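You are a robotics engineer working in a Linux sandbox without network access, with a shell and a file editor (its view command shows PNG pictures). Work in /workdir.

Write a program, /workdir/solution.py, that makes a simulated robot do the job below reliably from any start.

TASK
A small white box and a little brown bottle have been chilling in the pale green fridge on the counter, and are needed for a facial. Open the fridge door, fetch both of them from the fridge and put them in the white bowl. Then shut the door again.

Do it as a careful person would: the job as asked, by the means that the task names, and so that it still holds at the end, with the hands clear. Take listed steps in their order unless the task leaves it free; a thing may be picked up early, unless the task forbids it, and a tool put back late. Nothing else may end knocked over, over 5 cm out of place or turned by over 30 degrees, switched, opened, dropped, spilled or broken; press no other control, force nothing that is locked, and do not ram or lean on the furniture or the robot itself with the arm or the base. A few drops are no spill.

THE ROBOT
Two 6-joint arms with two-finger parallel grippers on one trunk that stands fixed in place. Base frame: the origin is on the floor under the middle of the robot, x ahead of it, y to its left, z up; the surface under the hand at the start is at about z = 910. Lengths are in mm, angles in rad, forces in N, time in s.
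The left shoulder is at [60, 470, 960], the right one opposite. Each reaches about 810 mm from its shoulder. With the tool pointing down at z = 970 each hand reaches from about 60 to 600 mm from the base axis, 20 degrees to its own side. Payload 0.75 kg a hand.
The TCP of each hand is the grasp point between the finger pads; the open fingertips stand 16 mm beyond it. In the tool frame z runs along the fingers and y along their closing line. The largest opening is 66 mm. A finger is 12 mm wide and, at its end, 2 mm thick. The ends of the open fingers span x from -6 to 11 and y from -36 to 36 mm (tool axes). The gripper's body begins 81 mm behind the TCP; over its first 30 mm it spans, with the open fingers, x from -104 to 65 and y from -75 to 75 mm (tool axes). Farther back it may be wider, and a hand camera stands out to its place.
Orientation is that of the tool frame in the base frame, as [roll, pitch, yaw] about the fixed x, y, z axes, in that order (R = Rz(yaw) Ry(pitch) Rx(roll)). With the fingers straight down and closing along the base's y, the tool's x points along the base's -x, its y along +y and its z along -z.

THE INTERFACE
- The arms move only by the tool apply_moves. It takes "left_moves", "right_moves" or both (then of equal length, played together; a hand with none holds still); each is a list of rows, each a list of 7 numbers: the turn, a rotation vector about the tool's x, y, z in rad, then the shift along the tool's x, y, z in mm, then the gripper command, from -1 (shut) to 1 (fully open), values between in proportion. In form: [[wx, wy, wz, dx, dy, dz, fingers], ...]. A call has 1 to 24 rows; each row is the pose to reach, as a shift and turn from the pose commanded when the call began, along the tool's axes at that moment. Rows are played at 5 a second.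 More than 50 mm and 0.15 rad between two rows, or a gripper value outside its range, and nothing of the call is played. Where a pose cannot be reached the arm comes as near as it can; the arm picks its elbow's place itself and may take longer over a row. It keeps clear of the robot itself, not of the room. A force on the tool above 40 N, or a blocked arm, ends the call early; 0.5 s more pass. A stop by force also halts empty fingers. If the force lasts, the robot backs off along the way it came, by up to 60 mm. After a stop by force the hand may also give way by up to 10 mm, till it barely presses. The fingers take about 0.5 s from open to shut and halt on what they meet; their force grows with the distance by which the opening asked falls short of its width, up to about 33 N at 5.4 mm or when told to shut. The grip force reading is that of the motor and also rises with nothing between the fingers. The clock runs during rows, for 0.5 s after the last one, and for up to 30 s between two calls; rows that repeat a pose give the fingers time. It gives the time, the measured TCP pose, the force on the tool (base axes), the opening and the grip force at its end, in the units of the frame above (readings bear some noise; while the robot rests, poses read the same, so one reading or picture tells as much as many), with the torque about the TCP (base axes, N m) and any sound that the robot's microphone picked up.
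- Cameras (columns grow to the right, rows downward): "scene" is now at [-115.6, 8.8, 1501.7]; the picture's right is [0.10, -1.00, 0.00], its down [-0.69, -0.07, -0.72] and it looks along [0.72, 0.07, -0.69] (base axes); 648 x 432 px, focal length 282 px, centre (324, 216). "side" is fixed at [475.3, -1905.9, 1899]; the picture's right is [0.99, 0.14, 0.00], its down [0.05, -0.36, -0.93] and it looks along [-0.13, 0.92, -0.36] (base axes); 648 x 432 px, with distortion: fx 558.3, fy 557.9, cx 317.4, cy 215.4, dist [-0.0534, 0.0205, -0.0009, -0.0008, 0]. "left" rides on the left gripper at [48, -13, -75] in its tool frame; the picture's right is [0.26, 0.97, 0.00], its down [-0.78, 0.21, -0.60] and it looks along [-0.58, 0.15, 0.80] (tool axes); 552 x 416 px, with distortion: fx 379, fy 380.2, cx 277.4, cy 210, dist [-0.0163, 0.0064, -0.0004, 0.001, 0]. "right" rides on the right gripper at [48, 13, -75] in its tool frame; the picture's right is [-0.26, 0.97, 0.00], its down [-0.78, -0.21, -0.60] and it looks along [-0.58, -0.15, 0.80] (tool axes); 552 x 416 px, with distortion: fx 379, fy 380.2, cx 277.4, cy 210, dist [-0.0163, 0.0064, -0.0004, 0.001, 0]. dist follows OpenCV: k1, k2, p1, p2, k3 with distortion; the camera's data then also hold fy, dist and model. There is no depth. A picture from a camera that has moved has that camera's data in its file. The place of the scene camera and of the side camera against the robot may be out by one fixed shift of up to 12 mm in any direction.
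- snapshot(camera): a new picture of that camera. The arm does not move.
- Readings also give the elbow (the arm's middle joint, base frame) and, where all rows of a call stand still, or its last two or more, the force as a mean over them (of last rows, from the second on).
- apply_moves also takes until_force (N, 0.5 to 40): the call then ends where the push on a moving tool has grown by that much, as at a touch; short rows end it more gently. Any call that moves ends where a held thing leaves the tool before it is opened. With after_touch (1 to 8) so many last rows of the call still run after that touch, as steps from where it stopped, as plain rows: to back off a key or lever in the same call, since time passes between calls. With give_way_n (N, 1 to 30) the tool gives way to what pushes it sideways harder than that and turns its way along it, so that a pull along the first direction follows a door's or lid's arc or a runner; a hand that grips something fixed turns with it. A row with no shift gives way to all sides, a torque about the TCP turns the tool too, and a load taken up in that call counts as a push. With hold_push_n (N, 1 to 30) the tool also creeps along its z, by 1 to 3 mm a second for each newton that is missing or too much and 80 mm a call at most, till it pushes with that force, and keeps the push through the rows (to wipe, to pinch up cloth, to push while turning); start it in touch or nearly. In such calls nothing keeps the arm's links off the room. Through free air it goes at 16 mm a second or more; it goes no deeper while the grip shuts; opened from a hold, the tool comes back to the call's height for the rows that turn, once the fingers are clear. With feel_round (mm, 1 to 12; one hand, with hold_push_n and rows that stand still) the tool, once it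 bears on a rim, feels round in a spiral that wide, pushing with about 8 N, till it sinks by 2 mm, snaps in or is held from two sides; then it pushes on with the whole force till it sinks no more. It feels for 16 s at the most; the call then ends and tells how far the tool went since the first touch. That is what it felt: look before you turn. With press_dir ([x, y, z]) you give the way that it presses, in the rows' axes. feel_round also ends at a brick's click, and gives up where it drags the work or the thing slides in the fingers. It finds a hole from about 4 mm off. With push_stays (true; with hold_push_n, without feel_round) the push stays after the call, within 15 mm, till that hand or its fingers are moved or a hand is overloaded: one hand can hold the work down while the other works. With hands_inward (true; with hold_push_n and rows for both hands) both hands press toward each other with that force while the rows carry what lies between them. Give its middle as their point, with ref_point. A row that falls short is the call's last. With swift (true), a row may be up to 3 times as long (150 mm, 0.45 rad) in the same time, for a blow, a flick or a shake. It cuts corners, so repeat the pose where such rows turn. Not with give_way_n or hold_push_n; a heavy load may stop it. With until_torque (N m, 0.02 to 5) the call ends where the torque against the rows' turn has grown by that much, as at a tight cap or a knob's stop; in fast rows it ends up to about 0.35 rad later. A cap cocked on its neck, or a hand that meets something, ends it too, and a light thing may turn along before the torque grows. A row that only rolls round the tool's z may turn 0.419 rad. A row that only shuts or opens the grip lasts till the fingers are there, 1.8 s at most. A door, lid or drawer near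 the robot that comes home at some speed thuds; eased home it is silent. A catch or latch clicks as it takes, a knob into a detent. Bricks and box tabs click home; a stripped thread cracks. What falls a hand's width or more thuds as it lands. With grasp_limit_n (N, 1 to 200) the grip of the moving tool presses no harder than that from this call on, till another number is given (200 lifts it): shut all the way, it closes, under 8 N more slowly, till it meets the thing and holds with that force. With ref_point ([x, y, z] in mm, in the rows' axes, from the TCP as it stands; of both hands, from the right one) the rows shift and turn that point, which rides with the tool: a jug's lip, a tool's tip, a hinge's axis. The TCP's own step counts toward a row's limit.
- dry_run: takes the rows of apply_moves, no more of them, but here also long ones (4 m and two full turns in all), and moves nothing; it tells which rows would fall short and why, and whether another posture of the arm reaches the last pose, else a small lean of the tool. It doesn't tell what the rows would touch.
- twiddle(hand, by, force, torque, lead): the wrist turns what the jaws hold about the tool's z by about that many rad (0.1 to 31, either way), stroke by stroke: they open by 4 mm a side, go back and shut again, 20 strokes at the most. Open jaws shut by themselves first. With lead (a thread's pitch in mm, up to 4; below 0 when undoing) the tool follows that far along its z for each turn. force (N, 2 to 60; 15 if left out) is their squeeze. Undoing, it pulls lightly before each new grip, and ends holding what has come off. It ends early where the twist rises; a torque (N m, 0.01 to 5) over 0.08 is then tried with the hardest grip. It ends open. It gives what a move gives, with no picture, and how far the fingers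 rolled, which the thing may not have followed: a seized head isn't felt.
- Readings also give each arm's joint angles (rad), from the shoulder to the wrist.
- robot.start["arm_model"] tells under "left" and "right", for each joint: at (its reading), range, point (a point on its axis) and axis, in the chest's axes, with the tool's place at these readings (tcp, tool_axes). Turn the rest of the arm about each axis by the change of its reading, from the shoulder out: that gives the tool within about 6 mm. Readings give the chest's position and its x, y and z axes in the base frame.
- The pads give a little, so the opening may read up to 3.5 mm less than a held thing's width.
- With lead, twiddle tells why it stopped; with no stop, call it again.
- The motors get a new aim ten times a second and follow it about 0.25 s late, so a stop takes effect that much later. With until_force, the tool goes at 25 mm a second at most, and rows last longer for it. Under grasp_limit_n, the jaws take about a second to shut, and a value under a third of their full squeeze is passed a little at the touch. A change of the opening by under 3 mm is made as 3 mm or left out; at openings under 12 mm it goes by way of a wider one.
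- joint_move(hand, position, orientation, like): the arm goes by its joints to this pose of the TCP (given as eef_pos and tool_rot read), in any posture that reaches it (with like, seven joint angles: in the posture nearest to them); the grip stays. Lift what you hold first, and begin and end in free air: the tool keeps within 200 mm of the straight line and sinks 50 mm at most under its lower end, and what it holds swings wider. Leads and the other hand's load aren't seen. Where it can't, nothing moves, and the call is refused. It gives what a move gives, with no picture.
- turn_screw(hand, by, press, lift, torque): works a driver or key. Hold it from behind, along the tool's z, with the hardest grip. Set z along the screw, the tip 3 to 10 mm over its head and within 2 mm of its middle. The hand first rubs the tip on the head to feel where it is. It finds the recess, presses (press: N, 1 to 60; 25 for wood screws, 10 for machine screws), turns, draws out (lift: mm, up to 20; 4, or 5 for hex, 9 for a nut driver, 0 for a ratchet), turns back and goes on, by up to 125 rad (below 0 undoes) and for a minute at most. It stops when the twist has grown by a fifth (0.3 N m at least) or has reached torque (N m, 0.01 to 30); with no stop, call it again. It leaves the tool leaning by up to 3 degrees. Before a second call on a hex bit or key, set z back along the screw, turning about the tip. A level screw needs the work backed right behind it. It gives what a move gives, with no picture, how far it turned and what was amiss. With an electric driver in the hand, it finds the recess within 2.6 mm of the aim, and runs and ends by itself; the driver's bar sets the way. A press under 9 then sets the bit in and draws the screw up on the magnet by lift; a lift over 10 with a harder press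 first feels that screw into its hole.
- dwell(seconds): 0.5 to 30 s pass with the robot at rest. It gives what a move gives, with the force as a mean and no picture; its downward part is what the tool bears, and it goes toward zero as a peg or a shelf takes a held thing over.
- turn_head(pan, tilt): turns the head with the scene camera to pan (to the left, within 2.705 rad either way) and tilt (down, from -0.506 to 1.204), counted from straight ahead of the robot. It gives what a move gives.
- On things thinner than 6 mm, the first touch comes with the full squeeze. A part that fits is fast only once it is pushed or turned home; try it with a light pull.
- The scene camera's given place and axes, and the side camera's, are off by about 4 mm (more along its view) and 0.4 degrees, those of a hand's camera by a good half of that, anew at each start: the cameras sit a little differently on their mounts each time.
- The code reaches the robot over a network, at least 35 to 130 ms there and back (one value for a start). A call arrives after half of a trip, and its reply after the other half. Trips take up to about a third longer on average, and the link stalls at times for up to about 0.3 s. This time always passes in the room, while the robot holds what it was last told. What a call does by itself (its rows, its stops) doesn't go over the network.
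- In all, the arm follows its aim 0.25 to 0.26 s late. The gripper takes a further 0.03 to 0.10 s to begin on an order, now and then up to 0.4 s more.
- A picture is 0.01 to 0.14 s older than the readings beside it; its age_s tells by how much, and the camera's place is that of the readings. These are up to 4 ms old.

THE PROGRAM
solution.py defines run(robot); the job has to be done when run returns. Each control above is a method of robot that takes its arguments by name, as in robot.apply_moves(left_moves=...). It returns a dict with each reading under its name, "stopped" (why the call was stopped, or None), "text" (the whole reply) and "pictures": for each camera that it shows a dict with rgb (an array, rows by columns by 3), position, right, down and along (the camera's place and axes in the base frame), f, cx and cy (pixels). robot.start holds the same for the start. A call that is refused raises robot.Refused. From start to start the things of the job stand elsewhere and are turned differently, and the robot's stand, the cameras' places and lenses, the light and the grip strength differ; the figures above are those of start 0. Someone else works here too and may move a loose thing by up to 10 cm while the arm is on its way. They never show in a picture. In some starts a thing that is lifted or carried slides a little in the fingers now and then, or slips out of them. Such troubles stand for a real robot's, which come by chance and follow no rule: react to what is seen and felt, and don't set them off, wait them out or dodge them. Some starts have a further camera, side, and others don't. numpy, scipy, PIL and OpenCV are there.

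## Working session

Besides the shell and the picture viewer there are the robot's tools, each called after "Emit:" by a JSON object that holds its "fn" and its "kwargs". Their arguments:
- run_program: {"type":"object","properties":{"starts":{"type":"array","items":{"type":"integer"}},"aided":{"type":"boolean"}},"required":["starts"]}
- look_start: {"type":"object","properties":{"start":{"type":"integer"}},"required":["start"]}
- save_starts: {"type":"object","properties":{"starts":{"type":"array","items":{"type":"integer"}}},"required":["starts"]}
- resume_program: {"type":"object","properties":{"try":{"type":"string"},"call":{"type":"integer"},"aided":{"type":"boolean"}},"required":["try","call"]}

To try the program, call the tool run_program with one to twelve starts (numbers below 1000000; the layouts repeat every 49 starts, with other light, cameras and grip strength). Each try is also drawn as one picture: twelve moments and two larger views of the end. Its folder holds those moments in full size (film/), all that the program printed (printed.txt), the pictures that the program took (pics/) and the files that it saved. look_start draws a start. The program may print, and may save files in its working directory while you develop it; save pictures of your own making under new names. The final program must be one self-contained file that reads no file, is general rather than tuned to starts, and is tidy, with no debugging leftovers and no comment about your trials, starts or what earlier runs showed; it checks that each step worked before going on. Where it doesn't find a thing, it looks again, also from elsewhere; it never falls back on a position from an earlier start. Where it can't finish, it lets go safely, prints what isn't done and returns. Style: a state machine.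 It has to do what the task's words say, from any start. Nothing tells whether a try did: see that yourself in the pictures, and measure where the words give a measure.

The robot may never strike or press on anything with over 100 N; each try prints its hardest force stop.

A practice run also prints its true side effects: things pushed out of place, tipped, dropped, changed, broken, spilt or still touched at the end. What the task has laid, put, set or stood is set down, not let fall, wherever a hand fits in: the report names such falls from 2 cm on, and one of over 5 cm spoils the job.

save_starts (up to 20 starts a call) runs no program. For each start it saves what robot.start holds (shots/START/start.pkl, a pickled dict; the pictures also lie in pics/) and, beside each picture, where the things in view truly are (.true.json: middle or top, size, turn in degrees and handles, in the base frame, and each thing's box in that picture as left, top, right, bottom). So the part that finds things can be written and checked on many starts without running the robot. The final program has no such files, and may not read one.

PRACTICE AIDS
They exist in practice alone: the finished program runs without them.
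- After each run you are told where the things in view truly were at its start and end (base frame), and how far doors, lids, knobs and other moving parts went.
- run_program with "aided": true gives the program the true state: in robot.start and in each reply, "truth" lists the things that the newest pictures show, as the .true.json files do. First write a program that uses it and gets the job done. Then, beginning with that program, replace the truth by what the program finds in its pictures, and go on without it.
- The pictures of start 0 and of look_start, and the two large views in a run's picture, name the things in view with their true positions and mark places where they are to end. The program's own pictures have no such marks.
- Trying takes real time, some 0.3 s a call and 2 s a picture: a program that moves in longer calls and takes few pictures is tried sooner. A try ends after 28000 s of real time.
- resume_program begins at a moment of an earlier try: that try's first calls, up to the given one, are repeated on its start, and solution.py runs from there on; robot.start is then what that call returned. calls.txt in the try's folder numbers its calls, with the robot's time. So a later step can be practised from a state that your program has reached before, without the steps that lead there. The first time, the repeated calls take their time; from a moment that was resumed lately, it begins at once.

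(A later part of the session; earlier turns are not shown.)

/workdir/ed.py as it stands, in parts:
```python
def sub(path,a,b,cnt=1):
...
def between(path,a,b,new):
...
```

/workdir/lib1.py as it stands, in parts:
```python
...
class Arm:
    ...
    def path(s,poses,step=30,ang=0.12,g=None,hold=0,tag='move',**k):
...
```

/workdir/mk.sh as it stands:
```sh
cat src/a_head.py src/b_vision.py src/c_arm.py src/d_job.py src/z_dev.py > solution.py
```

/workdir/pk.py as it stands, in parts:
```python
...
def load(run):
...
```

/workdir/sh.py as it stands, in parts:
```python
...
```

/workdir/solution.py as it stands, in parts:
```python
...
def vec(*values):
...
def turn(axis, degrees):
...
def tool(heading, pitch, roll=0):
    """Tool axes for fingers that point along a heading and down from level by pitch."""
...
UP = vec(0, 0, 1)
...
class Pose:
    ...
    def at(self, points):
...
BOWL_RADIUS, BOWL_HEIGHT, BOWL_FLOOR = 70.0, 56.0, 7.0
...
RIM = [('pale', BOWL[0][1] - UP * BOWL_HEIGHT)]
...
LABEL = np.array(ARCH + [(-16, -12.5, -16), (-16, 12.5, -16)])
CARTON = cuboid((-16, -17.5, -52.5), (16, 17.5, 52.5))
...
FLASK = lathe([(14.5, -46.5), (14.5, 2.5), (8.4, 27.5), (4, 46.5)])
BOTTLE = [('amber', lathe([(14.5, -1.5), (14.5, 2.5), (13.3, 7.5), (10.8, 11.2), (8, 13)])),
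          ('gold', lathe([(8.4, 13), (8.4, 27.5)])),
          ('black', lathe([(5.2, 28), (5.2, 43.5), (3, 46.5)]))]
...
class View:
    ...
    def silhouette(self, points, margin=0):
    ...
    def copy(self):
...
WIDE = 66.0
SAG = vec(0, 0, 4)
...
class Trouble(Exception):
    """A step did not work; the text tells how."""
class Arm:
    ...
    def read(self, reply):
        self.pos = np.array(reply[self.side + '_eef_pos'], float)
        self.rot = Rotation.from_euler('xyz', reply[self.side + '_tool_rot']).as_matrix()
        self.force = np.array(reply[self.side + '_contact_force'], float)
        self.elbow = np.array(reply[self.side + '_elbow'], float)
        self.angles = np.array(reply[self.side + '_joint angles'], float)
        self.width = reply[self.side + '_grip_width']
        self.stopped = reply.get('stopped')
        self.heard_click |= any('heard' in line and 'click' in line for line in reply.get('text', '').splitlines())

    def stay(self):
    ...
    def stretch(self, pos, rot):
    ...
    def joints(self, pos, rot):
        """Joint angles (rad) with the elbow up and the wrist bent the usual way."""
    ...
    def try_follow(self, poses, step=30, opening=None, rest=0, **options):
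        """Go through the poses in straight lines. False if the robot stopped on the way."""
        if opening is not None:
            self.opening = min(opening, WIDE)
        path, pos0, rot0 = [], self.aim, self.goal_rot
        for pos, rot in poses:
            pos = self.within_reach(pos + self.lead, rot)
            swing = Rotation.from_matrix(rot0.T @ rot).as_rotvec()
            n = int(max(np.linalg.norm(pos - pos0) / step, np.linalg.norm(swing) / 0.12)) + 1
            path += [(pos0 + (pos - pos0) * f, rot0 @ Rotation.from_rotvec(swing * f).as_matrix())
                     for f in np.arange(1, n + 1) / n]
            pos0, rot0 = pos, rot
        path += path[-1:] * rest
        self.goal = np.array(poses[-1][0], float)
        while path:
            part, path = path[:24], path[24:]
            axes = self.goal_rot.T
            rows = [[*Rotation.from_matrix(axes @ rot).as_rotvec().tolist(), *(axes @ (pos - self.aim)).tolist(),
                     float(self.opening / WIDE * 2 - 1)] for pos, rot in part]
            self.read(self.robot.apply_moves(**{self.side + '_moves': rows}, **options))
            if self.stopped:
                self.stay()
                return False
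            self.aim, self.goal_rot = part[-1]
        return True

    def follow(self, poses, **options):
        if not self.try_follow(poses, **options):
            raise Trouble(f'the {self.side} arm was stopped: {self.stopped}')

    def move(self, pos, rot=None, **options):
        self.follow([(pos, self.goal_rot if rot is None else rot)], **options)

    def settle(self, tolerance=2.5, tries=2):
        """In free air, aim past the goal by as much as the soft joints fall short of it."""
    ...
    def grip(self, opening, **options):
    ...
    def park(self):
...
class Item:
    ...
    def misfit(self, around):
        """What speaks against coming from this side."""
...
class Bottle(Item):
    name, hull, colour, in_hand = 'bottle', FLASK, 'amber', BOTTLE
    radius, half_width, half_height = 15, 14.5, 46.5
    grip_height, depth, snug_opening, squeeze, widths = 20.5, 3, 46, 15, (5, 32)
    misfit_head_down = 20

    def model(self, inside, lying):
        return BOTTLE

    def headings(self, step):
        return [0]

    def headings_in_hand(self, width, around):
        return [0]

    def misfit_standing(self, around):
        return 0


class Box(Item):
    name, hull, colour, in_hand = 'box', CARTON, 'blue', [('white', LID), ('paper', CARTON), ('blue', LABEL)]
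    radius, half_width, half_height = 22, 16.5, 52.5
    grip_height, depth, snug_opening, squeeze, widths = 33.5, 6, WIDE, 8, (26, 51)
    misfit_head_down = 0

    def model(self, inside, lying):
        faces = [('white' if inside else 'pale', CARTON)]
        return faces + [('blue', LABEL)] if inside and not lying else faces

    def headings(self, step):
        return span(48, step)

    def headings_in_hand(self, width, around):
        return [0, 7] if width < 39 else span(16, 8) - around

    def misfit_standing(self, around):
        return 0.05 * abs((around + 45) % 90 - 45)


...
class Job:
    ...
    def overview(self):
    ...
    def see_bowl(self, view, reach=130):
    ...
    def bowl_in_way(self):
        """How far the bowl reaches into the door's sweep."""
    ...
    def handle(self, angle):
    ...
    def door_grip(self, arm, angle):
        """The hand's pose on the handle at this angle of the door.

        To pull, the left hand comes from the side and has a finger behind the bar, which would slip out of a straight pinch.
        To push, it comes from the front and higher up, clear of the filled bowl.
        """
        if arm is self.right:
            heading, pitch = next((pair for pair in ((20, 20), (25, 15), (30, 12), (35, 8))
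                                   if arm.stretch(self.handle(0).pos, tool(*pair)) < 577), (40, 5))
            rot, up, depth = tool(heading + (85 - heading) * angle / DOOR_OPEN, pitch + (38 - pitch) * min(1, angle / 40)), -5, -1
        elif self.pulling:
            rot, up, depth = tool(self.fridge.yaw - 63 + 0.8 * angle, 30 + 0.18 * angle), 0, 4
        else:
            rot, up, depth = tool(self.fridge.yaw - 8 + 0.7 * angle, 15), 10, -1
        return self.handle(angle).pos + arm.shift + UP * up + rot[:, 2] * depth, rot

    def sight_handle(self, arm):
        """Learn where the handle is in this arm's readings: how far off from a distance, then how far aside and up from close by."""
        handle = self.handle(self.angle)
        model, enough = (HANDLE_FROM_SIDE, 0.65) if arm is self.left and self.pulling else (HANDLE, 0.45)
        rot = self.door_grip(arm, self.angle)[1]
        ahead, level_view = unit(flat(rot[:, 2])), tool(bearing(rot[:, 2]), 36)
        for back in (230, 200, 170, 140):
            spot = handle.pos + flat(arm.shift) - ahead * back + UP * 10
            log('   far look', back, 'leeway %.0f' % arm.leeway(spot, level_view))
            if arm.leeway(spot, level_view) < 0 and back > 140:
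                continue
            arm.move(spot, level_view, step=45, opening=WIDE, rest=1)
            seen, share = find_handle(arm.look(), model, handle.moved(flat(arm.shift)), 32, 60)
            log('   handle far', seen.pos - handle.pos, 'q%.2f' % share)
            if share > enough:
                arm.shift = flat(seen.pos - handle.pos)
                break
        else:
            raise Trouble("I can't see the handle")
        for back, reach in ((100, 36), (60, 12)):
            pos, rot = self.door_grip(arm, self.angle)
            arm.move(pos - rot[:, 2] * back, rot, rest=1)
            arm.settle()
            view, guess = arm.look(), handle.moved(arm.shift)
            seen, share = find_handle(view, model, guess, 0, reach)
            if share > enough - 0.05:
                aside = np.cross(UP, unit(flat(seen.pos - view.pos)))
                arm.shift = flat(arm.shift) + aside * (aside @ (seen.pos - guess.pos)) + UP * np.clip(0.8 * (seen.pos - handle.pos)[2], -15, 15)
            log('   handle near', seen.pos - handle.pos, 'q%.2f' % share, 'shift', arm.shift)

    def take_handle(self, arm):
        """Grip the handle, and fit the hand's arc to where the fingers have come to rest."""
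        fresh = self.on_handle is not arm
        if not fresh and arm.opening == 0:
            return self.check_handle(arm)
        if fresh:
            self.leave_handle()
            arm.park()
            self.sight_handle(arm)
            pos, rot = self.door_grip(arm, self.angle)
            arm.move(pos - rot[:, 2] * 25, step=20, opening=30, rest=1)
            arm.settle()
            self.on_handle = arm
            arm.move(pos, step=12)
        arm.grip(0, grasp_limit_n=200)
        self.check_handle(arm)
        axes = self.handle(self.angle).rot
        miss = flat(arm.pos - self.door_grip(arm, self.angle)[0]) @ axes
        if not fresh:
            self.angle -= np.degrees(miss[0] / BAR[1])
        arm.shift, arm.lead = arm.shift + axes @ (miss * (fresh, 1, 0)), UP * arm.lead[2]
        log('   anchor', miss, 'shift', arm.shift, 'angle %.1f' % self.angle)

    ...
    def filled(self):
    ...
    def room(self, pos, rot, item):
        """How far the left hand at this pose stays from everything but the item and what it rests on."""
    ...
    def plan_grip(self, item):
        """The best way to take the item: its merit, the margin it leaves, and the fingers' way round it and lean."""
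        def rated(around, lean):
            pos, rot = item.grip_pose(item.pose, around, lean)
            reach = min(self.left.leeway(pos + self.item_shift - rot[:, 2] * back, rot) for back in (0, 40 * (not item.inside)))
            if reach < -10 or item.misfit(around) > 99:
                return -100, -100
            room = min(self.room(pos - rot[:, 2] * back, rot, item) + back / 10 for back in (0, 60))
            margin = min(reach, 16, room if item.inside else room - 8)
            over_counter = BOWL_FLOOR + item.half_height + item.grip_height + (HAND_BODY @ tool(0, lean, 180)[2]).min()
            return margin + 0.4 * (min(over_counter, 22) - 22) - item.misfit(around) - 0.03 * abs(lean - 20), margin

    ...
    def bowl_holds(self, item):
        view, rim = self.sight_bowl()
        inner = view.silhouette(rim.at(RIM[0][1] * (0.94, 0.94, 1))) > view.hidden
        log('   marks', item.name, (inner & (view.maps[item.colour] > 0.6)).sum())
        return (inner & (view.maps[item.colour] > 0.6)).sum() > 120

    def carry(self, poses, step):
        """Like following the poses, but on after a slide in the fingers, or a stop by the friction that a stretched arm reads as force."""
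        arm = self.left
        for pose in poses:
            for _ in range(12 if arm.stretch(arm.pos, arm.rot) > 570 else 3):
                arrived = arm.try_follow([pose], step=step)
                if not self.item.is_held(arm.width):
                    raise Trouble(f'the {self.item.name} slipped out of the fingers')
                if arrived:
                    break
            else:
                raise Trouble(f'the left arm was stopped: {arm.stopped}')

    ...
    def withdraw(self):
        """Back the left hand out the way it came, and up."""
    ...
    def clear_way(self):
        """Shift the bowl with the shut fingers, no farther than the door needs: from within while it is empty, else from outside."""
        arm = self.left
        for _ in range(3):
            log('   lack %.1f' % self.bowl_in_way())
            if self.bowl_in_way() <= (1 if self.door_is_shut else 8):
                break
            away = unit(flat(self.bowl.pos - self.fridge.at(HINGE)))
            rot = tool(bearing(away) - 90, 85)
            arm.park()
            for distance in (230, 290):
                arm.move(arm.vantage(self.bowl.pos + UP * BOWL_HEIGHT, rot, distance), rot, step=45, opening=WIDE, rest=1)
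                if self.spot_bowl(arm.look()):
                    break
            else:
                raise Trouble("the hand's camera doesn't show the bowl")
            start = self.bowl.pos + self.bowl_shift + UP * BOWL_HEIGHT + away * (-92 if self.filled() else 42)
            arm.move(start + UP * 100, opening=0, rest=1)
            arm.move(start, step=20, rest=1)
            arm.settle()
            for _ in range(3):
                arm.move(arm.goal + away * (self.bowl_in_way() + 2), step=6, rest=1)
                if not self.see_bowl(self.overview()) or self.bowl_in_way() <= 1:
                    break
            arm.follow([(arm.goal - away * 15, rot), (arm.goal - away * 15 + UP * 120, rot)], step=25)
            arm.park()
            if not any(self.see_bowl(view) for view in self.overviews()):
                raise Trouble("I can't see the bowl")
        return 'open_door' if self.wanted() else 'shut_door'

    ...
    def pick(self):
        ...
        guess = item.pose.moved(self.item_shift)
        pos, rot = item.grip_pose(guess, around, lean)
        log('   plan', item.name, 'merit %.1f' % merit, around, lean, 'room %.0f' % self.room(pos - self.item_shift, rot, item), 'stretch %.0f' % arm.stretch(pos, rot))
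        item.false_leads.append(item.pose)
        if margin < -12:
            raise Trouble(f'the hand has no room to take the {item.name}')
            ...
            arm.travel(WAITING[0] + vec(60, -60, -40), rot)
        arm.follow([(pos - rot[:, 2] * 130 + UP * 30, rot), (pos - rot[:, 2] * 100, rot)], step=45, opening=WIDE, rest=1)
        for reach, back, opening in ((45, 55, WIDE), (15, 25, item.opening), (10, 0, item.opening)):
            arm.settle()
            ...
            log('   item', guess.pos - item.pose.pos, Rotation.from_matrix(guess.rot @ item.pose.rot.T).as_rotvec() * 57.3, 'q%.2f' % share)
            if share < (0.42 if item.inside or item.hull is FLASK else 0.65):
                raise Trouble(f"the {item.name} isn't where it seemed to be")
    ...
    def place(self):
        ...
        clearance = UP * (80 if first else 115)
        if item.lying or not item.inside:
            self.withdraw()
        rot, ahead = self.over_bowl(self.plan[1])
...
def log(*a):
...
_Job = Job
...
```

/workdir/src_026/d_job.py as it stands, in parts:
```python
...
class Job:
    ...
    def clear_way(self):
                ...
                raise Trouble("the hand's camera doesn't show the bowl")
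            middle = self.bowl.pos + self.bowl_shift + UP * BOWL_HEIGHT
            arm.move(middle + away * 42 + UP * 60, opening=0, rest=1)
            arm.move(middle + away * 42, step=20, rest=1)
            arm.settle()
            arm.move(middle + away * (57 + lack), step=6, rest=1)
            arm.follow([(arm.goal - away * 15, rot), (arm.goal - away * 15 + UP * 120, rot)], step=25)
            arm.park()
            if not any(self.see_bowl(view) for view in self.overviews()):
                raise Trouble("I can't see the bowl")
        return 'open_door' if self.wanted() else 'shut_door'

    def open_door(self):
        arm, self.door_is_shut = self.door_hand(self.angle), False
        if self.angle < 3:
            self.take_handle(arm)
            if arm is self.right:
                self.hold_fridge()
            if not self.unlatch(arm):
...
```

View /workdir/m.png

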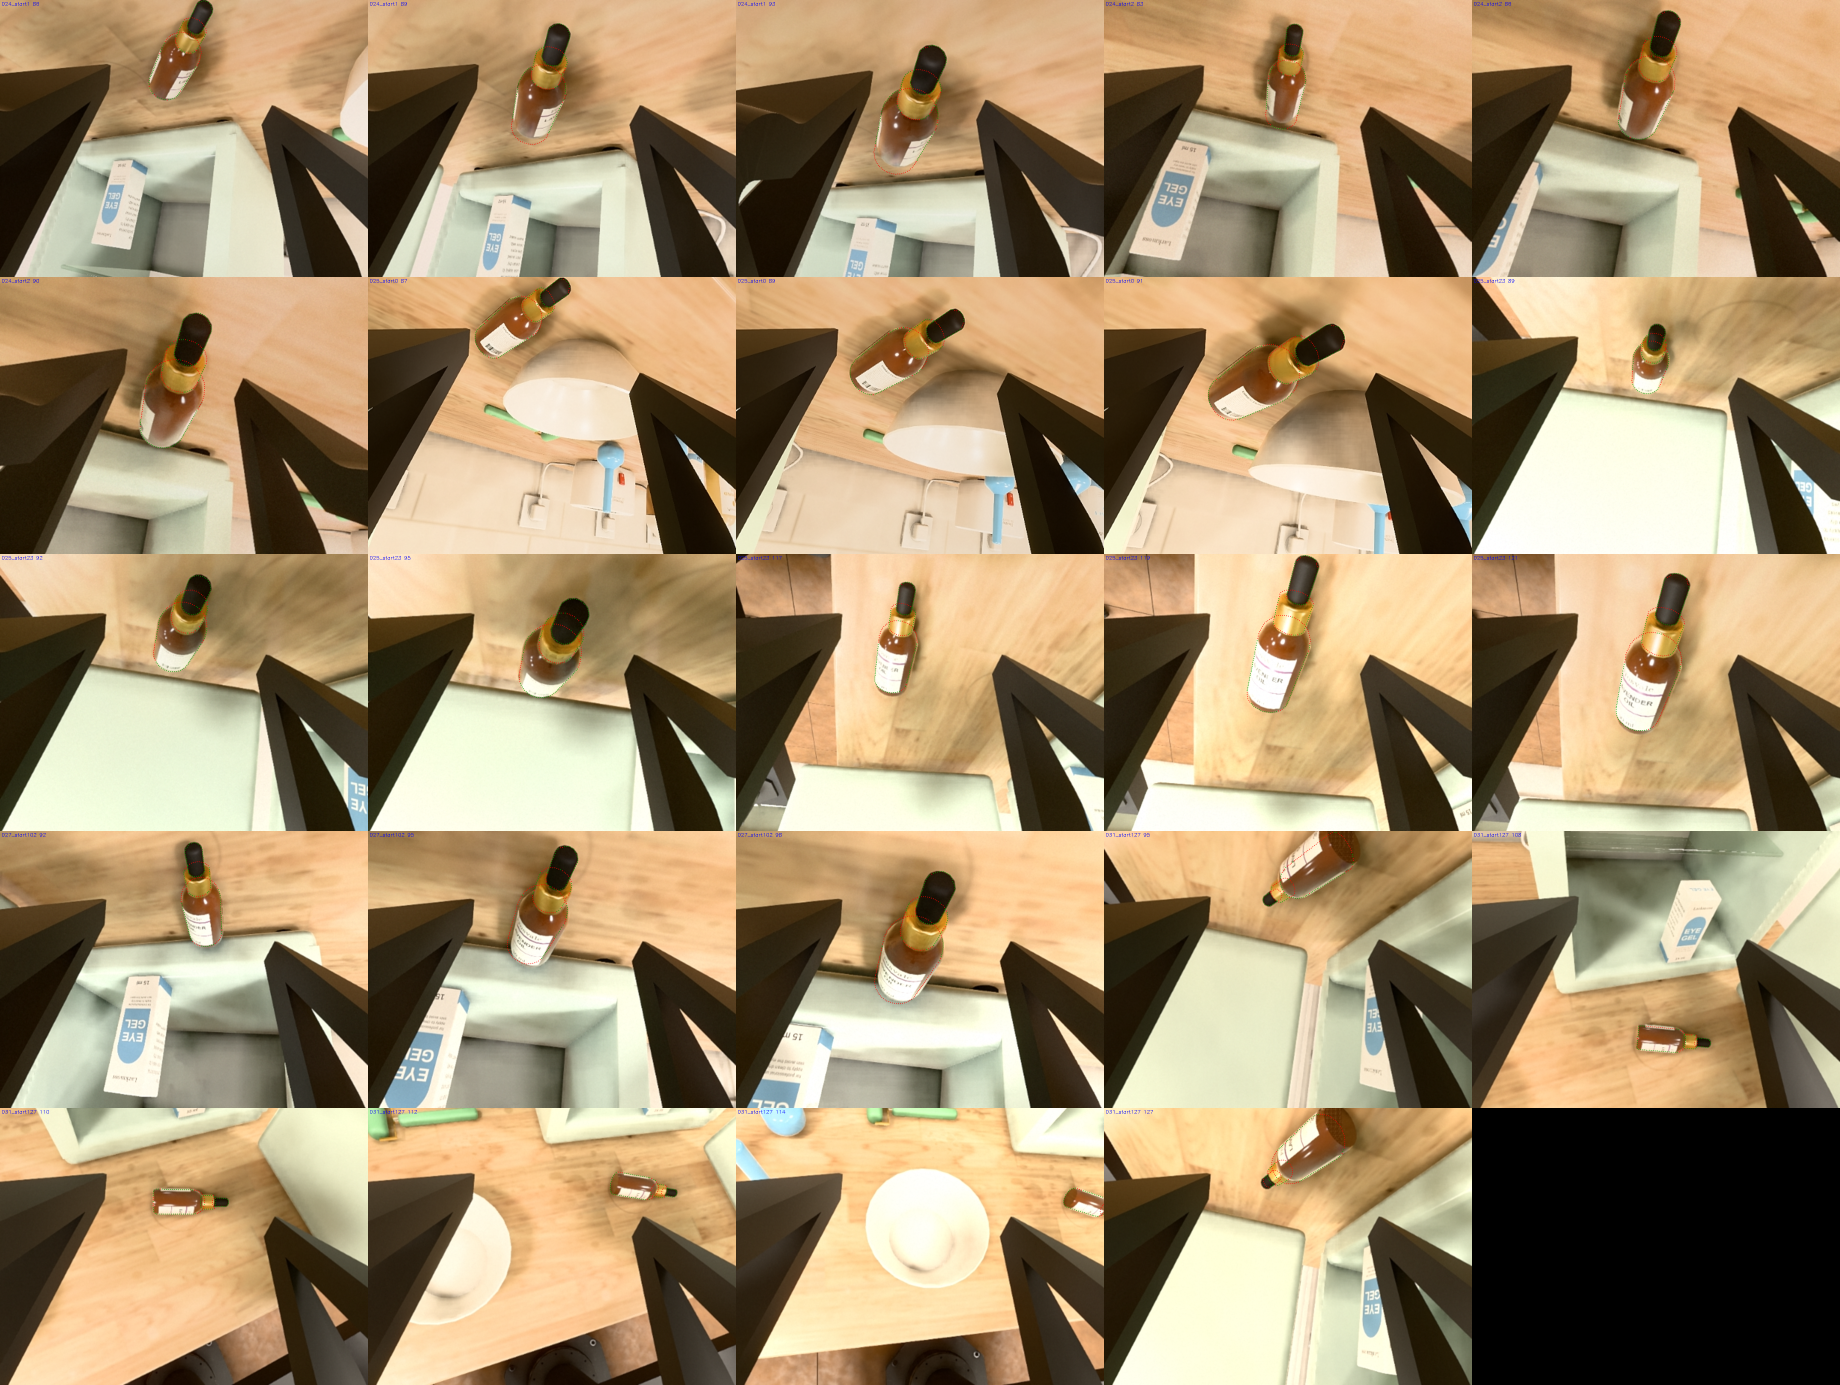

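```bash
cd /workdir; python3 sh.py 031_start138 1 62 | cut -c1-210; cat ed.py
```

```text
1 travel l t2 at [261.4 449.9 1202.5] err [1.4 -0.1 2.5] F [8.1 -2.1 14.5] w 66.0
2 travel r t3 at [261.2 -450. 1201.7] err [1.2 0. 1.7] F [7.2 -1.5 10.1] w 66.0
4 overview SNAP scene door [563, 51, 1070] 0.0 | bowl [482, 227, 938] 106.0
 fridge [719. 46.3 910. ] -0.6 q0.97 s0.67
 see_bowl [484.8 228.1 910. ] q0.98 s0.67
5 joint_move l t7 at [281.1 297.7 1198.9] err [21.1 -152.3 -1.1] F [3.8 -9.3 9.9] w 66.0
6 sight_bowl l t8 at [436.2 235.3 1066.2] err [-3.7 3.6 -3.8] F [-11.2 9. -2.6] w 66.0
7 overview SNAP scene fridge [720, 50, 1065] -90.0
 see_bowl [484. 226.3 910. ] q0.97 s0.50
8 look SNAP left 
 spot_bowl [-6.3 -7.3 -1.5] [1.2 0.1 -0. ] q0.93
9 withdraw l t10 at [360.2 237.1 1127.7] err [1.6 -1.3 -12.3] F [3.3 0.5 -9.6] w 66.0
10 travel l t12 at [283.5 296.1 1192.3] err [3.5 -3.9 -7.7] F [3.9 -0.6 -9.2] w 66.0
== clear_way
 lack 23.9
11 joint_move l t14 at [258.6 450.1 1200.1] err [-21.4 150.1 0.1] F [-7.3 -0.6 -15. ] w 66.0
12 clear_way l t16 at [394.2 187.4 1065.1] err [-1.5 1.2 -2. ] F [-14.3 14.5 -10.8] w 66.0
13 look SNAP left 
 spot_bowl [-2.7 -4.9 -1.7] [-1.5 -0.4 0. ] q0.89
14 clear_way l t18 at [470.4 261.4 1061.3] err [-2.4 -1.1 -3. ] F [-20.1 10.3 -10.1] w 0.0
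15 clear_way l t20 at [471.3 261.7 967.3] err [-1.5 -0.8 3. ] F [2.8 -2.7 8.7] w 0.0
17 clear_way l t23 at [467.2 287.9 948. ] err [-0.4 0. -16.3] F [19.3 -10.8 1.7] w 0.0
18 overview SNAP scene bowl [468, 293, 938] 106.0
 see_bowl [468.9 294.2 910. ] q1.00 s0.58
19 clear_way l t24 at [470.9 275.8 1074.6] err [0.3 2.6 -9.7] F [-13.4 7.4 -11.4] w 0.0
20 travel l t26 at [264.6 448.7 1199.9] err [4.6 -1.3 -0.1] F [6.1 -2. 5.3] w 65.5
21 overview SNAP scene 
 see_bowl [471.3 295. 910. ] q1.00 s0.70
 lack -46.0
== open_door
22 travel l t27 at [263.8 449.7 1199.9] err [3.8 -0.3 -0.1] F [7.2 -3. 4.2] w 65.5
 far look 230 leeway 51
23 sight_handle l t30 at [412.4 357.9 1077.2] err [-1.3 0.7 2.2] F [-5.1 -0.4 1.3] w 65.5
24 look SNAP left 
 handle far [2.3 3.4 1.8] q0.83
25 sight_handle l t32 at [484.2 238.4 1108.7] err [-3.4 2.1 -4.3] F [-14.9 5.2 -4.9] w 65.5
27 look SNAP left 
 handle near [3.3 4.4 2.7] q0.83 shift [3.4 4.1 2.2]
28 sight_handle l t35 at [504.5 206.1 1091.9] err [0.4 0.1 -3.3] F [-15.8 6.7 -3. ] w 65.5
30 look SNAP left 
 handle near [4. 1.2 2.2] q0.83 shift [2.6 3.6 1.8]
31 take_handle l t37 at [517.5 179.6 1077.1] err [0.8 1.3 -0.2] F [-16.7 7.5 -3.5] w 29.6
32 take_handle l t38 at [523.5 168.2 1070.9] err [-2.9 9.3 6.1] F [-1.5 1.6 3.3] w 27.8 STOP stopped in row 3 (left hand): the force on the tool passed its limit at 40 N (the readings are from after the
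!! open_door: the left arm was stopped: stopped in row 3 (left hand): the force on the tool passed its limit at 40 N (the readings are from after the stop); the commanded pose is now the measured one
== regain_door
33 relax l t39 at [523.3 168.2 1071. ] err [-0.2 0. 10.2] F [-2.3 2.6 3.6] w 28.1
34 grip l t40 at [522.3 167.8 1070.8] err [-1.2 -0.4 10. ] F [1.9 2.5 6.4] w 30.4
35 leave_handle l t42 at [476.9 245.1 1173.3] err [3.4 -1.5 -4.4] F [-0.1 -2. -9.8] w 32.0
36 joint_move l t44 at [265.7 447.8 1201.2] err [-207.8 201.2 23.5] F [9.2 -1.5 11. ] w 32.0
37 travel l t45 at [264.5 448.8 1201. ] err [4.5 -1.2 1. ] F [7.3 -1.5 6.9] w 66.0
38 travel r t46 at [259.8 -450.1 1202.5] err [-0.2 -0.1 2.5] F [-0.2 0.2 0.2] w 66.0
39 overview SNAP scene 
 see_door [547.9 -83.8 910.2] -0.3 q0.71 free [547.6 -83.7 910. ] -0.5 q0.71
 see_bowl [471.3 295.1 910. ] q1.00 s0.70
== clear_way
 lack -46.0
== open_door
40 travel l t47 at [264.3 448.9 1200.8] err [4.3 -1.1 0.8] F [6.3 -1. 5.6] w 66.0
 far look 230 leeway 52
41 sight_handle l t50 at [420.3 368.1 1072.6] err [-2.3 0. -2.4] F [-11.6 -3.7 -6.3] w 66.0
42 look SNAP left 
 handle far [2.1 3.7 1.1] q0.86
43 sight_handle l t52 at [486.9 238.2 1108.8] err [-0.5 1.6 -4.2] F [-14.8 6.1 -4.9] w 66.0
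45 look SNAP left 
 handle near [3.1 4.7 2.5] q0.82 shift [3.3 4.3 2. ]
46 sight_handle l t55 at [502.2 208.1 1094.1] err [-1.7 1.9 -0.9] F [-14.9 5.8 -4.3] w 66.0
48 look SNAP left 
 handle near [4. 1.3 2.3] q0.85 shift [2.5 3.9 1.9]
49 take_handle l t57 at [515.8 178.8 1077.3] err [-0.8 0.2 -0.1] F [-15.6 7.3 -3.7] w 29.9
50 take_handle l t58 at [523.1 166.1 1068.7] err [-3.1 6.9 3.8] F [-2.8 2.9 2.6] w 28.3 STOP stopped in row 3 (left hand): the force on the tool passed its limit at 40 N (the readings are from after the
!! open_door: the left arm was stopped: stopped in row 3 (left hand): the force on the tool passed its limit at 40 N (the readings are from after the stop); the commanded pose is now the measured one
== regain_door
51 relax l t59 at [522.9 166.1 1068.7] err [-0.2 0. 8.1] F [-3. 2.7 2.4] w 28.6
52 grip l t60 at [522.1 165.9 1068.7] err [-1. -0.2 8.1] F [1.6 3.1 5.8] w 30.2
53 leave_handle l t63 at [474.9 242.6 1171.3] err [2.5 -1.9 -6.2] F [1.2 -1.3 -10. ] w 31.7
54 joint_move l t64 at [265.6 448. 1201.1] err [-206.8 203.5 23.6] F [9.3 -0.9 10.5] w 31.7
55 travel l t66 at [264.4 449.4 1200.9] err [4.4 -0.6 0.9] F [7.6 0.9 6.3] w 65.5
56 travel r t66 at [259.9 -450.1 1202.4] err [-0.1 -0.1 2.4] F [0.3 -0.3 -1.2] w 66.0
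57 overview SNAP scene 
 see_door [547.9 -83.8 910.2] -0.3 q0.71 free [547.6 -83.7 910. ] -0.5 q0.71
 see_bowl [471.3 295. 910. ] q1.00 s0.70
== clear_way
 lack -45.9
== open_door
58 travel l t67 at [264.2 449.4 1200.7] err [4.2 -0.6 0.7] F [6.7 0.9 6.4] w 65.5
 far look 230 leeway 53
59 sight_handle l t70 at [419.1 368.7 1074.1] err [-3.4 0.4 -0.9] F [-11.8 -4.3 -5.8] w 65.5
60 look SNAP left 
 handle far [1.9 3.8 1. ] q0.83
61 sight_handle l t73 at [485.1 239.3 1108.7] err [-2.1 2.6 -4.3] F [-14.9 5.8 -6.1] w 65.5

def sub(path,a,b,cnt=1):
    s=open(path).read(); assert s.count(a)>=1,(path,a); assert cnt!=1 or s.count(a)==1,(path,a,s.count(a)); open(path,'w').write(s.replace(a,b))
def between(path,a,b,new):
    s=open(path).read(); i=s.index(a); j=s.index(b,i) if b else len(s); open(path,'w').write(s[:i]+new+s[j:])
A='src/a_head.py';B='src/b_vision.py';C='src/c_arm.py';D='src/d_job.py'
```

```bash
cd /workdir; python3 - <<'E'
import json,glob,numpy as np
for s in (26,40,48,8,36):
    f=glob.glob(f'shots/{s}/pics/*scene*.true.json')[0];T=json.load(open(f));T=T if isinstance(T,list) else T.get('things',T)
    b=next(t for t in T if 'soak bowl' in t['name'])
    print(s,b['centre'])
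    for t in T:
        d=np.array(t.get('centre',t.get('top')))-b['centre']
        if np.hypot(*d[:2])<260 and t is not b: print('   ',t['name'],np.round(d),t.get('size'),t.get('yaw'))
E
python3 pk.py 031_start138:4,13,18 030_start124:4,13,18 2>&1 | tail -1; python3 sh.py 030_start124 11 24 | cut -c1-170;  python3 sh.py 027_start146 11 24 | cut -c1-170; python3 sh.py 027_start138 11 24 | cut -c1-170
```

```text
26 [487.0, 214.0, 938.0]
    skincare fridge door [  76. -163.  132.] None None
40 [482.0, 227.0, 938.0]
    skincare fridge door [  81. -176.  132.] None None
48 [463.0, 212.0, 938.0]
    skincare fridge door [ 100. -161.  132.] None None
8 [520.0, 339.0, 938.0]
    cooling globe [-20. 171.  34.] [48.0, 46.0, 125.0] 90.0
36 [464.0, 318.0, 938.0]
    cooling globe [ 36. 192.  34.] [48.0, 46.0, 125.0] 90.0
11 joint_move l t14 at [259.8 449.9 1200.3] err [-20.2 149.9 0.3] F [-6.3 -0.6 -11.7] w 66.0
12 clear_way l t16 at [398.8 183.6 1064.6] err [0.2 1.9 -2.5] F [-13.8 13.4 -10.2] w 66.0
13 look SNAP left 
 spot_bowl [-6.1 -1.7 -0.4] [-2.7 0.5 -0. ] q0.85
14 clear_way l t18 at [471.5 261.1 1064.2] err [-0.7 -0.2 -1.4] F [-18. 8.6 -10.9] w 0.0
15 clear_way l t20 at [470.7 260.8 968.4] err [-1.5 -0.5 2.8] F [2.2 -1.6 6.3] w 0.0
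17 clear_way l t23 at [464. 298.8 951.7] err [-0.1 -2. -13.9] F [17.1 -9.5 2.6] w 0.0
18 overview SNAP scene bowl [473, 247, 943] 101.0 6
 see_bowl [476.9 259. 910. ] q0.86 s0.55
19 clear_way l t25 at [469.2 287.7 1076.3] err [2.1 1.6 -9.3] F [-13.5 5.9 -9.9] w 0.0
20 travel l t27 at [266.2 447.8 1200.7] err [6.2 -2.2 0.7] F [6.6 -2. 6.7] w 66.0
21 overview SNAP scene bowl [474, 247, 938] 102.0
 see_bowl [474.9 256.4 910. ] q1.00 s0.70
 lack 2.2
22 travel l t28 at [265.5 448.2 1200.8] err [5.5 -1.8 0.8] F [8.7 -2.1 7.1] w 66.0
23 clear_way l t30 at [385.4 218.2 1064.8] err [-1.9 3.3 -2.3] F [-11.9 10.5 -5.5] w 66.0
24 look SNAP left 
 spot_bowl [-7.1 -3.8 -0.5] [-2.6 0.4 -0. ] q0.97
11 joint_move l t15 at [258.8 450.3 1200.8] err [-21.2 150.3 0.8] F [-6. -0.8 -12. ] w 66.1
12 clear_way l t17 at [359.9 168.8 1065. ] err [-2.3 -0.4 -2.1] F [-10.5 12.1 -8.2] w 66.1
13 look SNAP left 
 spot_bowl [6.5 -0. -0.2] [-1.9 2.2 0. ] q0.96
14 clear_way l t19 at [440.4 254.8 1029.2] err [-0.9 -2.3 3.4] F [0.5 -0.7 6.5] w 0.0
15 clear_way l t21 at [441.2 255.8 967.9] err [-0.1 -1.3 2.1] F [1.9 -0.7 6.2] w 0.0
16 clear_way l t23 at [426.1 302.1 956.8] err [-0.9 -2.8 -9. ] F [15.5 -9.6 1.7] w 0.0
17 clear_way l t25 at [433. 290.6 1073.1] err [1.7 0.1 -12.7] F [-2.6 2.2 -7. ] w 0.0
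18 travel l t27 at [265.9 445.4 1198.8] err [5.9 -4.6 -1.2] F [5.5 -2.2 3.7] w 65.5
19 overview SNAP scene bowl [438, 251, 938] -115.0
 see_bowl [423.2 255.6 910. ] q1.00 s0.70
 lack -9.1
== open_door
20 travel l t28 at [265. 446.7 1198.9] err [5. -3.3 -1.1] F [6.7 -2.5 5.1] w 65.5
 far look 230 leeway 46
21 sight_handle l t30 at [299.1 206.6 1075.5] err [-0.2 1.3 0.4] F [-0.4 0.2 5.5] w 65.5
22 look SNAP left 
 handle far [13. 15.6 -19.5] q0.88
23 sight_handle l t33 at [419.4 196.8 1097.4] err [-3. 1.7 -1.7] F [-8.9 8.2 -1.6] w 65.5
11 joint_move l t14 at [259.1 449.9 1201.1] err [-20.9 149.9 1.1] F [-7.4 0. -15.5] w 66.0
12 clear_way l t16 at [394.2 187.3 1064.8] err [-1.4 1.2 -2.3] F [-14.1 14.9 -10. ] w 66.0
13 look SNAP left 
 spot_bowl [-2.6 -4.9 -1.6] [-1.5 -0.4 0. ] q0.89
14 clear_way l t18 at [470.8 261.5 1026.9] err [-2.1 -0.9 2.5] F [-0.2 -2. 6.1] w 0.0
15 clear_way l t19 at [471.2 261.4 967.5] err [-1.7 -1. 3.1] F [2.7 -2.3 8. ] w 0.0
17 clear_way l t22 at [465.3 299. 949.6] err [0.3 -1.6 -14.8] F [17.9 -10.7 2.9] w 0.0
18 clear_way l t24 at [469.1 288.2 1072.1] err [1.1 2.3 -12.3] F [-11.4 5.2 -10.7] w 0.0
19 travel l t26 at [264.7 448.7 1200.4] err [4.7 -1.3 0.4] F [8. -1.3 10.3] w 65.5
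20 overview SNAP scene bowl [477, 251, 938] 107.0
 see_bowl [480.5 251.9 910. ] q1.00 s0.70
 lack -1.8
== open_door
21 travel l t27 at [264.1 449.2 1200.8] err [4.1 -0.8 0.8] F [8.7 -4.1 9.8] w 65.5
 far look 230 leeway 48
22 sight_handle l t29 at [285.7 188.7 1077.2] err [-2.9 3.2 3.3] F [0.8 -1.1 7.2] w 65.5
23 look SNAP left 
 handle far [-9.4 -11.6 -3.6] q0.92
24 sight_handle l t32 at [412.2 164. 1095.4] err [-4.2 2.6 -3.7] F [-8.5 11.3 -2.6] w 65.5
```

```bash
cd /workdir; cp -r src src_031; cat > /tmp/e.py <<'E'
import sys; sys.path.insert(0,'/workdir')
from ed import *
# colours in the bowl, judged against the bowl itself
between(D,"        inner = view.silhouette(rim.at(RIM[0][1] * (0.94","    def carry(","""        colours = view.colour[view.silhouette(rim.at(RIM[0][1] * (0.94, 0.94, 1))) > view.hidden]
        r, g, b = (colours - np.median(colours, axis=0)).T
        log('   marks', item.name, item.has_colour(b - r, r - g).sum())
        return item.has_colour(b - r, r - g).sum() > 150

""")
sub(D,"""    name, hull, colour, in_hand = 'bottle', FLASK, 'amber', BOTTLE""","""    name, hull, in_hand = 'bottle', FLASK, BOTTLE""")
sub(D,"""    name, hull, colour, in_hand = 'box', CARTON, 'blue', [""","""    name, hull, in_hand = 'box', CARTON, [""")
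sub(D,"""    def model(self, inside, lying):
        return BOTTLE
""","""    def model(self, inside, lying):
        return BOTTLE

    def least_share(self):
        return 0.33 if self.lying else 0.42

    def has_colour(self, cool, red):
        return red > 0.22
""")
sub(D,"""        return faces + [('blue', LABEL)] if inside and not lying else faces
""","""        return faces + [('blue', LABEL)] if inside and not lying else faces

    def least_share(self):
        return 0.42 if self.inside else 0.65

    def has_colour(self, cool, red):
        return (cool > 0.25) & (red < -0.08)
""")
sub(D,"if share < (0.42 if item.inside or item.hull is FLASK else 0.65):","if share < item.least_share():")
sub(D,"""        arm.follow([(pos - rot[:, 2] * 130 + UP * 30, rot), (pos - rot[:, 2] * 100, rot)], step=45, opening=WIDE, rest=1)""",
"""        lookout = pos - rot[:, 2] * 100 + rot[:, 0] * 20 * item.lying
        arm.follow([(pos - rot[:, 2] * 130 + UP * 30, rot), (lookout, rot)], step=45, opening=WIDE, rest=1)""")
# room along the whole way in
sub(D,"""            room = min(self.room(pos - rot[:, 2] * back, rot, item) + back / 10 for back in (0, 60))
            margin = min(reach, 16, room if item.inside else room - 8)
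""","""            room = min(self.room(pos - rot[:, 2] * back, rot, item) + back / 20 for back in (0, 20, 40, 70))
            margin = min(reach, 16, room if item.inside else room - 8)
""")
sub(D,"""            return margin + 0.4 * (min(over_counter, 22) - 22) - item.misfit(around) - 0.03 * abs(lean - 20), margin""",
"""            cramped = 1.5 * max(0, 3 - margin) + 0.4 * max(0, 22 - over_counter)
            return margin - cramped - item.misfit(around) - 0.03 * abs(lean - 20), margin""")
sub(D,"""        if item.lying or not item.inside:
            self.withdraw()""","""        if item.lying or not item.inside or self.tries['place']:
            self.withdraw()""")
# rows that fall short
sub(C,"""        self.stopped = reply.get('stopped')
""","""        self.stopped = reply.get('stopped')
        self.fell_short = 'out of reach' in reply.get('text', '')
""")
sub(C,"""                return False
            self.aim, self.goal_rot = part[-1]
        return True

    def follow(self, poses, **options):
        if not self.try_follow(poses, **options):
            raise""","""                return False
            if self.fell_short:
                self.aim, self.goal_rot = self.pos + SAG, self.rot.copy()
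                return np.linalg.norm(self.pos - self.goal) < 25
            self.aim, self.goal_rot = part[-1]
        return True

    def follow(self, poses, **options):
        self.try_follow(poses, **options)
        if self.stopped:
            raise""")
sub(C,'''"""Go through the poses in straight lines. False if the robot stopped on the way."""''','''"""Go through the poses in straight lines. False if the robot stopped on the way, or could not get near the last."""''')
sub(D,"""raise Trouble(f'the left arm was stopped: {arm.stopped}')""","""raise Trouble(f'the left arm was held up: {arm.stopped or "out of reach"}')""")
# side grip on the handle
sub(D,"tool(self.fridge.yaw - 63 + 0.8 * angle, 30 + 0.18 * angle), 0, 4","tool(self.fridge.yaw - 58 + 0.65 * angle, 30 + 0.18 * angle), 0, 3")
sub(D,"""            pos, rot = self.door_grip(arm, self.angle)
            arm.move(pos - rot[:, 2] * 25, step=20, opening=30, rest=1)
            arm.settle()
            self.on_handle = arm
            arm.move(pos, step=12)
""","""            pos, rot = self.door_grip(arm, self.angle)
            from_side = arm is self.left and self.pulling
            pos = pos - self.handle(self.angle).rot[:, 0] * 2.5 * from_side
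            arm.move(pos - rot[:, 2] * 25, step=20, opening=27 if from_side else 30, rest=1)
            arm.settle()
            self.on_handle = arm
            arm.try_follow([(pos, rot)], step=12)
""")
# bowl by its rim
sub(D,'''"""Shift the bowl with the shut fingers, no farther than the door needs: from within while it is empty, else from outside."""''',
'''"""Slide the bowl no farther than the door needs: held by its rim while it is empty, else pushed from outside."""''')
between(D,"            start = self.bowl.pos + self.bowl_shift + UP * BOWL_HEIGHT + away","            arm.park()\n            if not any","""            middle = self.bowl.pos + self.bowl_shift + UP * BOWL_HEIGHT
            if self.filled():
                start, opening = middle - away * 92, 0
            else:
                start, opening, rot = middle + away * 66.5 - UP * 7, 36, turn(np.cross(UP, away), 15) @ rot
            arm.move(start - rot[:, 2] * 90, rot, opening=opening, rest=1)
            arm.move(start, step=20, rest=1)
            arm.settle()
            arm.grip(0, grasp_limit_n=15)
            arm.lead = arm.lead + UP * 8
            for _ in range(3):
                arm.move(arm.goal + away * (self.bowl_in_way() + 3), step=6, rest=1)
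                if not self.see_bowl(self.overview()) or self.bowl_in_way() <= 1:
                    break
            arm.grip(opening)
            arm.move(arm.goal - rot[:, 2] * 110, step=25)
""")
E
python3 /tmp/e.py && sh mk.sh && python3 t43.py | grep "^((" ; python3 - <<'E'
import sys; sys.path.insert(0,'/workdir')
import time,pickle,numpy as np
import solution as S
from solution import *
class R: start=pickle.load(open('/workdir/shots/0/start.pkl','rb'))
for fr in ((620,-50),(670,0),(720,50),(670,-100),(620,-150),(670,-50)):
    j=S._Job(R());j.fridge=Pose(vec(*fr,910));j.bowl=Pose(vec(380,fr[1]+290,910));j.angle=95
    j.items[0].pose=Pose(j.fridge.at((-120,45,94.5)));j.items[1].pose=Pose(j.fridge.at((-120,-20,100.5)))
    t=time.time();a=j.plan_grip(j.items[0]);j.items[0].pose=None;b=j.plan_grip(j.items[1]);print(fr,np.round(a,1),np.round(b,1),round(time.time()-t,1))
    for ang in (0,8,28):
        p,r=j.door_grip(j.left,ang);print('     ',ang,np.round(j.left.joints(p,r),2),round(j.left.stretch(p,r)),end='')
    print()
E
```

```text
((620.5, -160.7), -1.8, (351, 122), (503.8, -181), (-2, 21, -4)) (np.float64(-9.455362024693171), np.float64(2.4008048746555004), -40, np.float64(10.0))
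((620, -150), 0, (351, 122), (500, -170), (0, 0, 0)) (np.float64(-17.88856877334707), np.float64(-0.8724778248060602), -45, np.float64(10.0))
((670, -100), 0, (400, 170), (550, -120), (0, 0, 0)) (np.float64(-7.235698018915622), np.float64(1.6851029345528856), -45, np.float64(15.0))
(620, -50) [  6.4   6.8 -15.   32.5] [ 11.7  15.  -15.   17.5] 1.1
      0 [ 0.8  0.1  0.   1.8  0.7  0.3 -0.8] 431      8 [ 0.9  0.1  0.   1.8  0.1  0.2 -0.1] 418      28 [ 1.2  0.1  0.   1.8 -0.8  0.6  1.1] 430
(670, 0) [  6.4   6.8 -15.   32.5] [ 15.1  15.8 -10.   20. ] 1.1
      0 [ 0.6  0.1  0.   1.7  0.9  0.5 -1.1] 437      8 [ 0.7  0.1  0.   1.8  0.6  0.3 -0.7] 417      28 [ 1.  -0.   0.   1.9 -0.7  0.5  0.8] 410
(720, 50) [  6.4   6.8 -15.   32.5] [ 15.3  16.  -10.   20. ] 1.0
      0 [ 0.4  0.2  0.   1.6  1.   0.6 -1.3] 455      8 [ 0.5  0.1  0.   1.8  0.9  0.5 -1.1] 428      28 [ 0.8 -0.   0.   1.9 -0.3  0.3  0.4] 401
(670, -100) [  3.1   3.4 -20.   30. ] [ -7.2   1.7 -45.   15. ] 0.6
      0 [ 0.8  0.3  0.   1.4  0.6  0.4 -0.7] 494      8 [ 0.9  0.3  0.   1.5  0.1  0.3 -0.1] 480      28 [ 1.1  0.3  0.   1.5 -0.7  0.6  0.9] 488
(620, -150) [ -0.1   2.3 -25.   27.5] [-17.9  -0.9 -45.   10. ] 0.6
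      0 [ 0.9  0.4  0.   1.4  0.2  0.3 -0.2] 499      8 [ 1.   0.3  0.   1.4 -0.3  0.4  0.3] 491      28 [ 1.3  0.4  0.   1.3 -0.8  0.7  1. ] 515
(670, -50) [  6.4   6.8 -15.   32.5] [  8.3  10.  -30.   20. ] 0.9
      0 [ 0.7  0.2  0.   1.6  0.8  0.4 -0.9] 464      8 [ 0.8  0.2  0.   1.7  0.4  0.3 -0.4] 447      28 [ 1.1  0.1  0.   1.7 -0.7  0.5  0.9] 448
```

```bash
cd /workdir; sh mk.sh; grep -c "has_colour" solution.py; grep -n "fell_short" solution.py; tail -3 solution.py
```

```text
4
387:        self.fell_short = 'out of reach' in reply.get('text', '')
460:            if self.fell_short:
_run = run
def run(robot):
    _run(Spy(robot))
```

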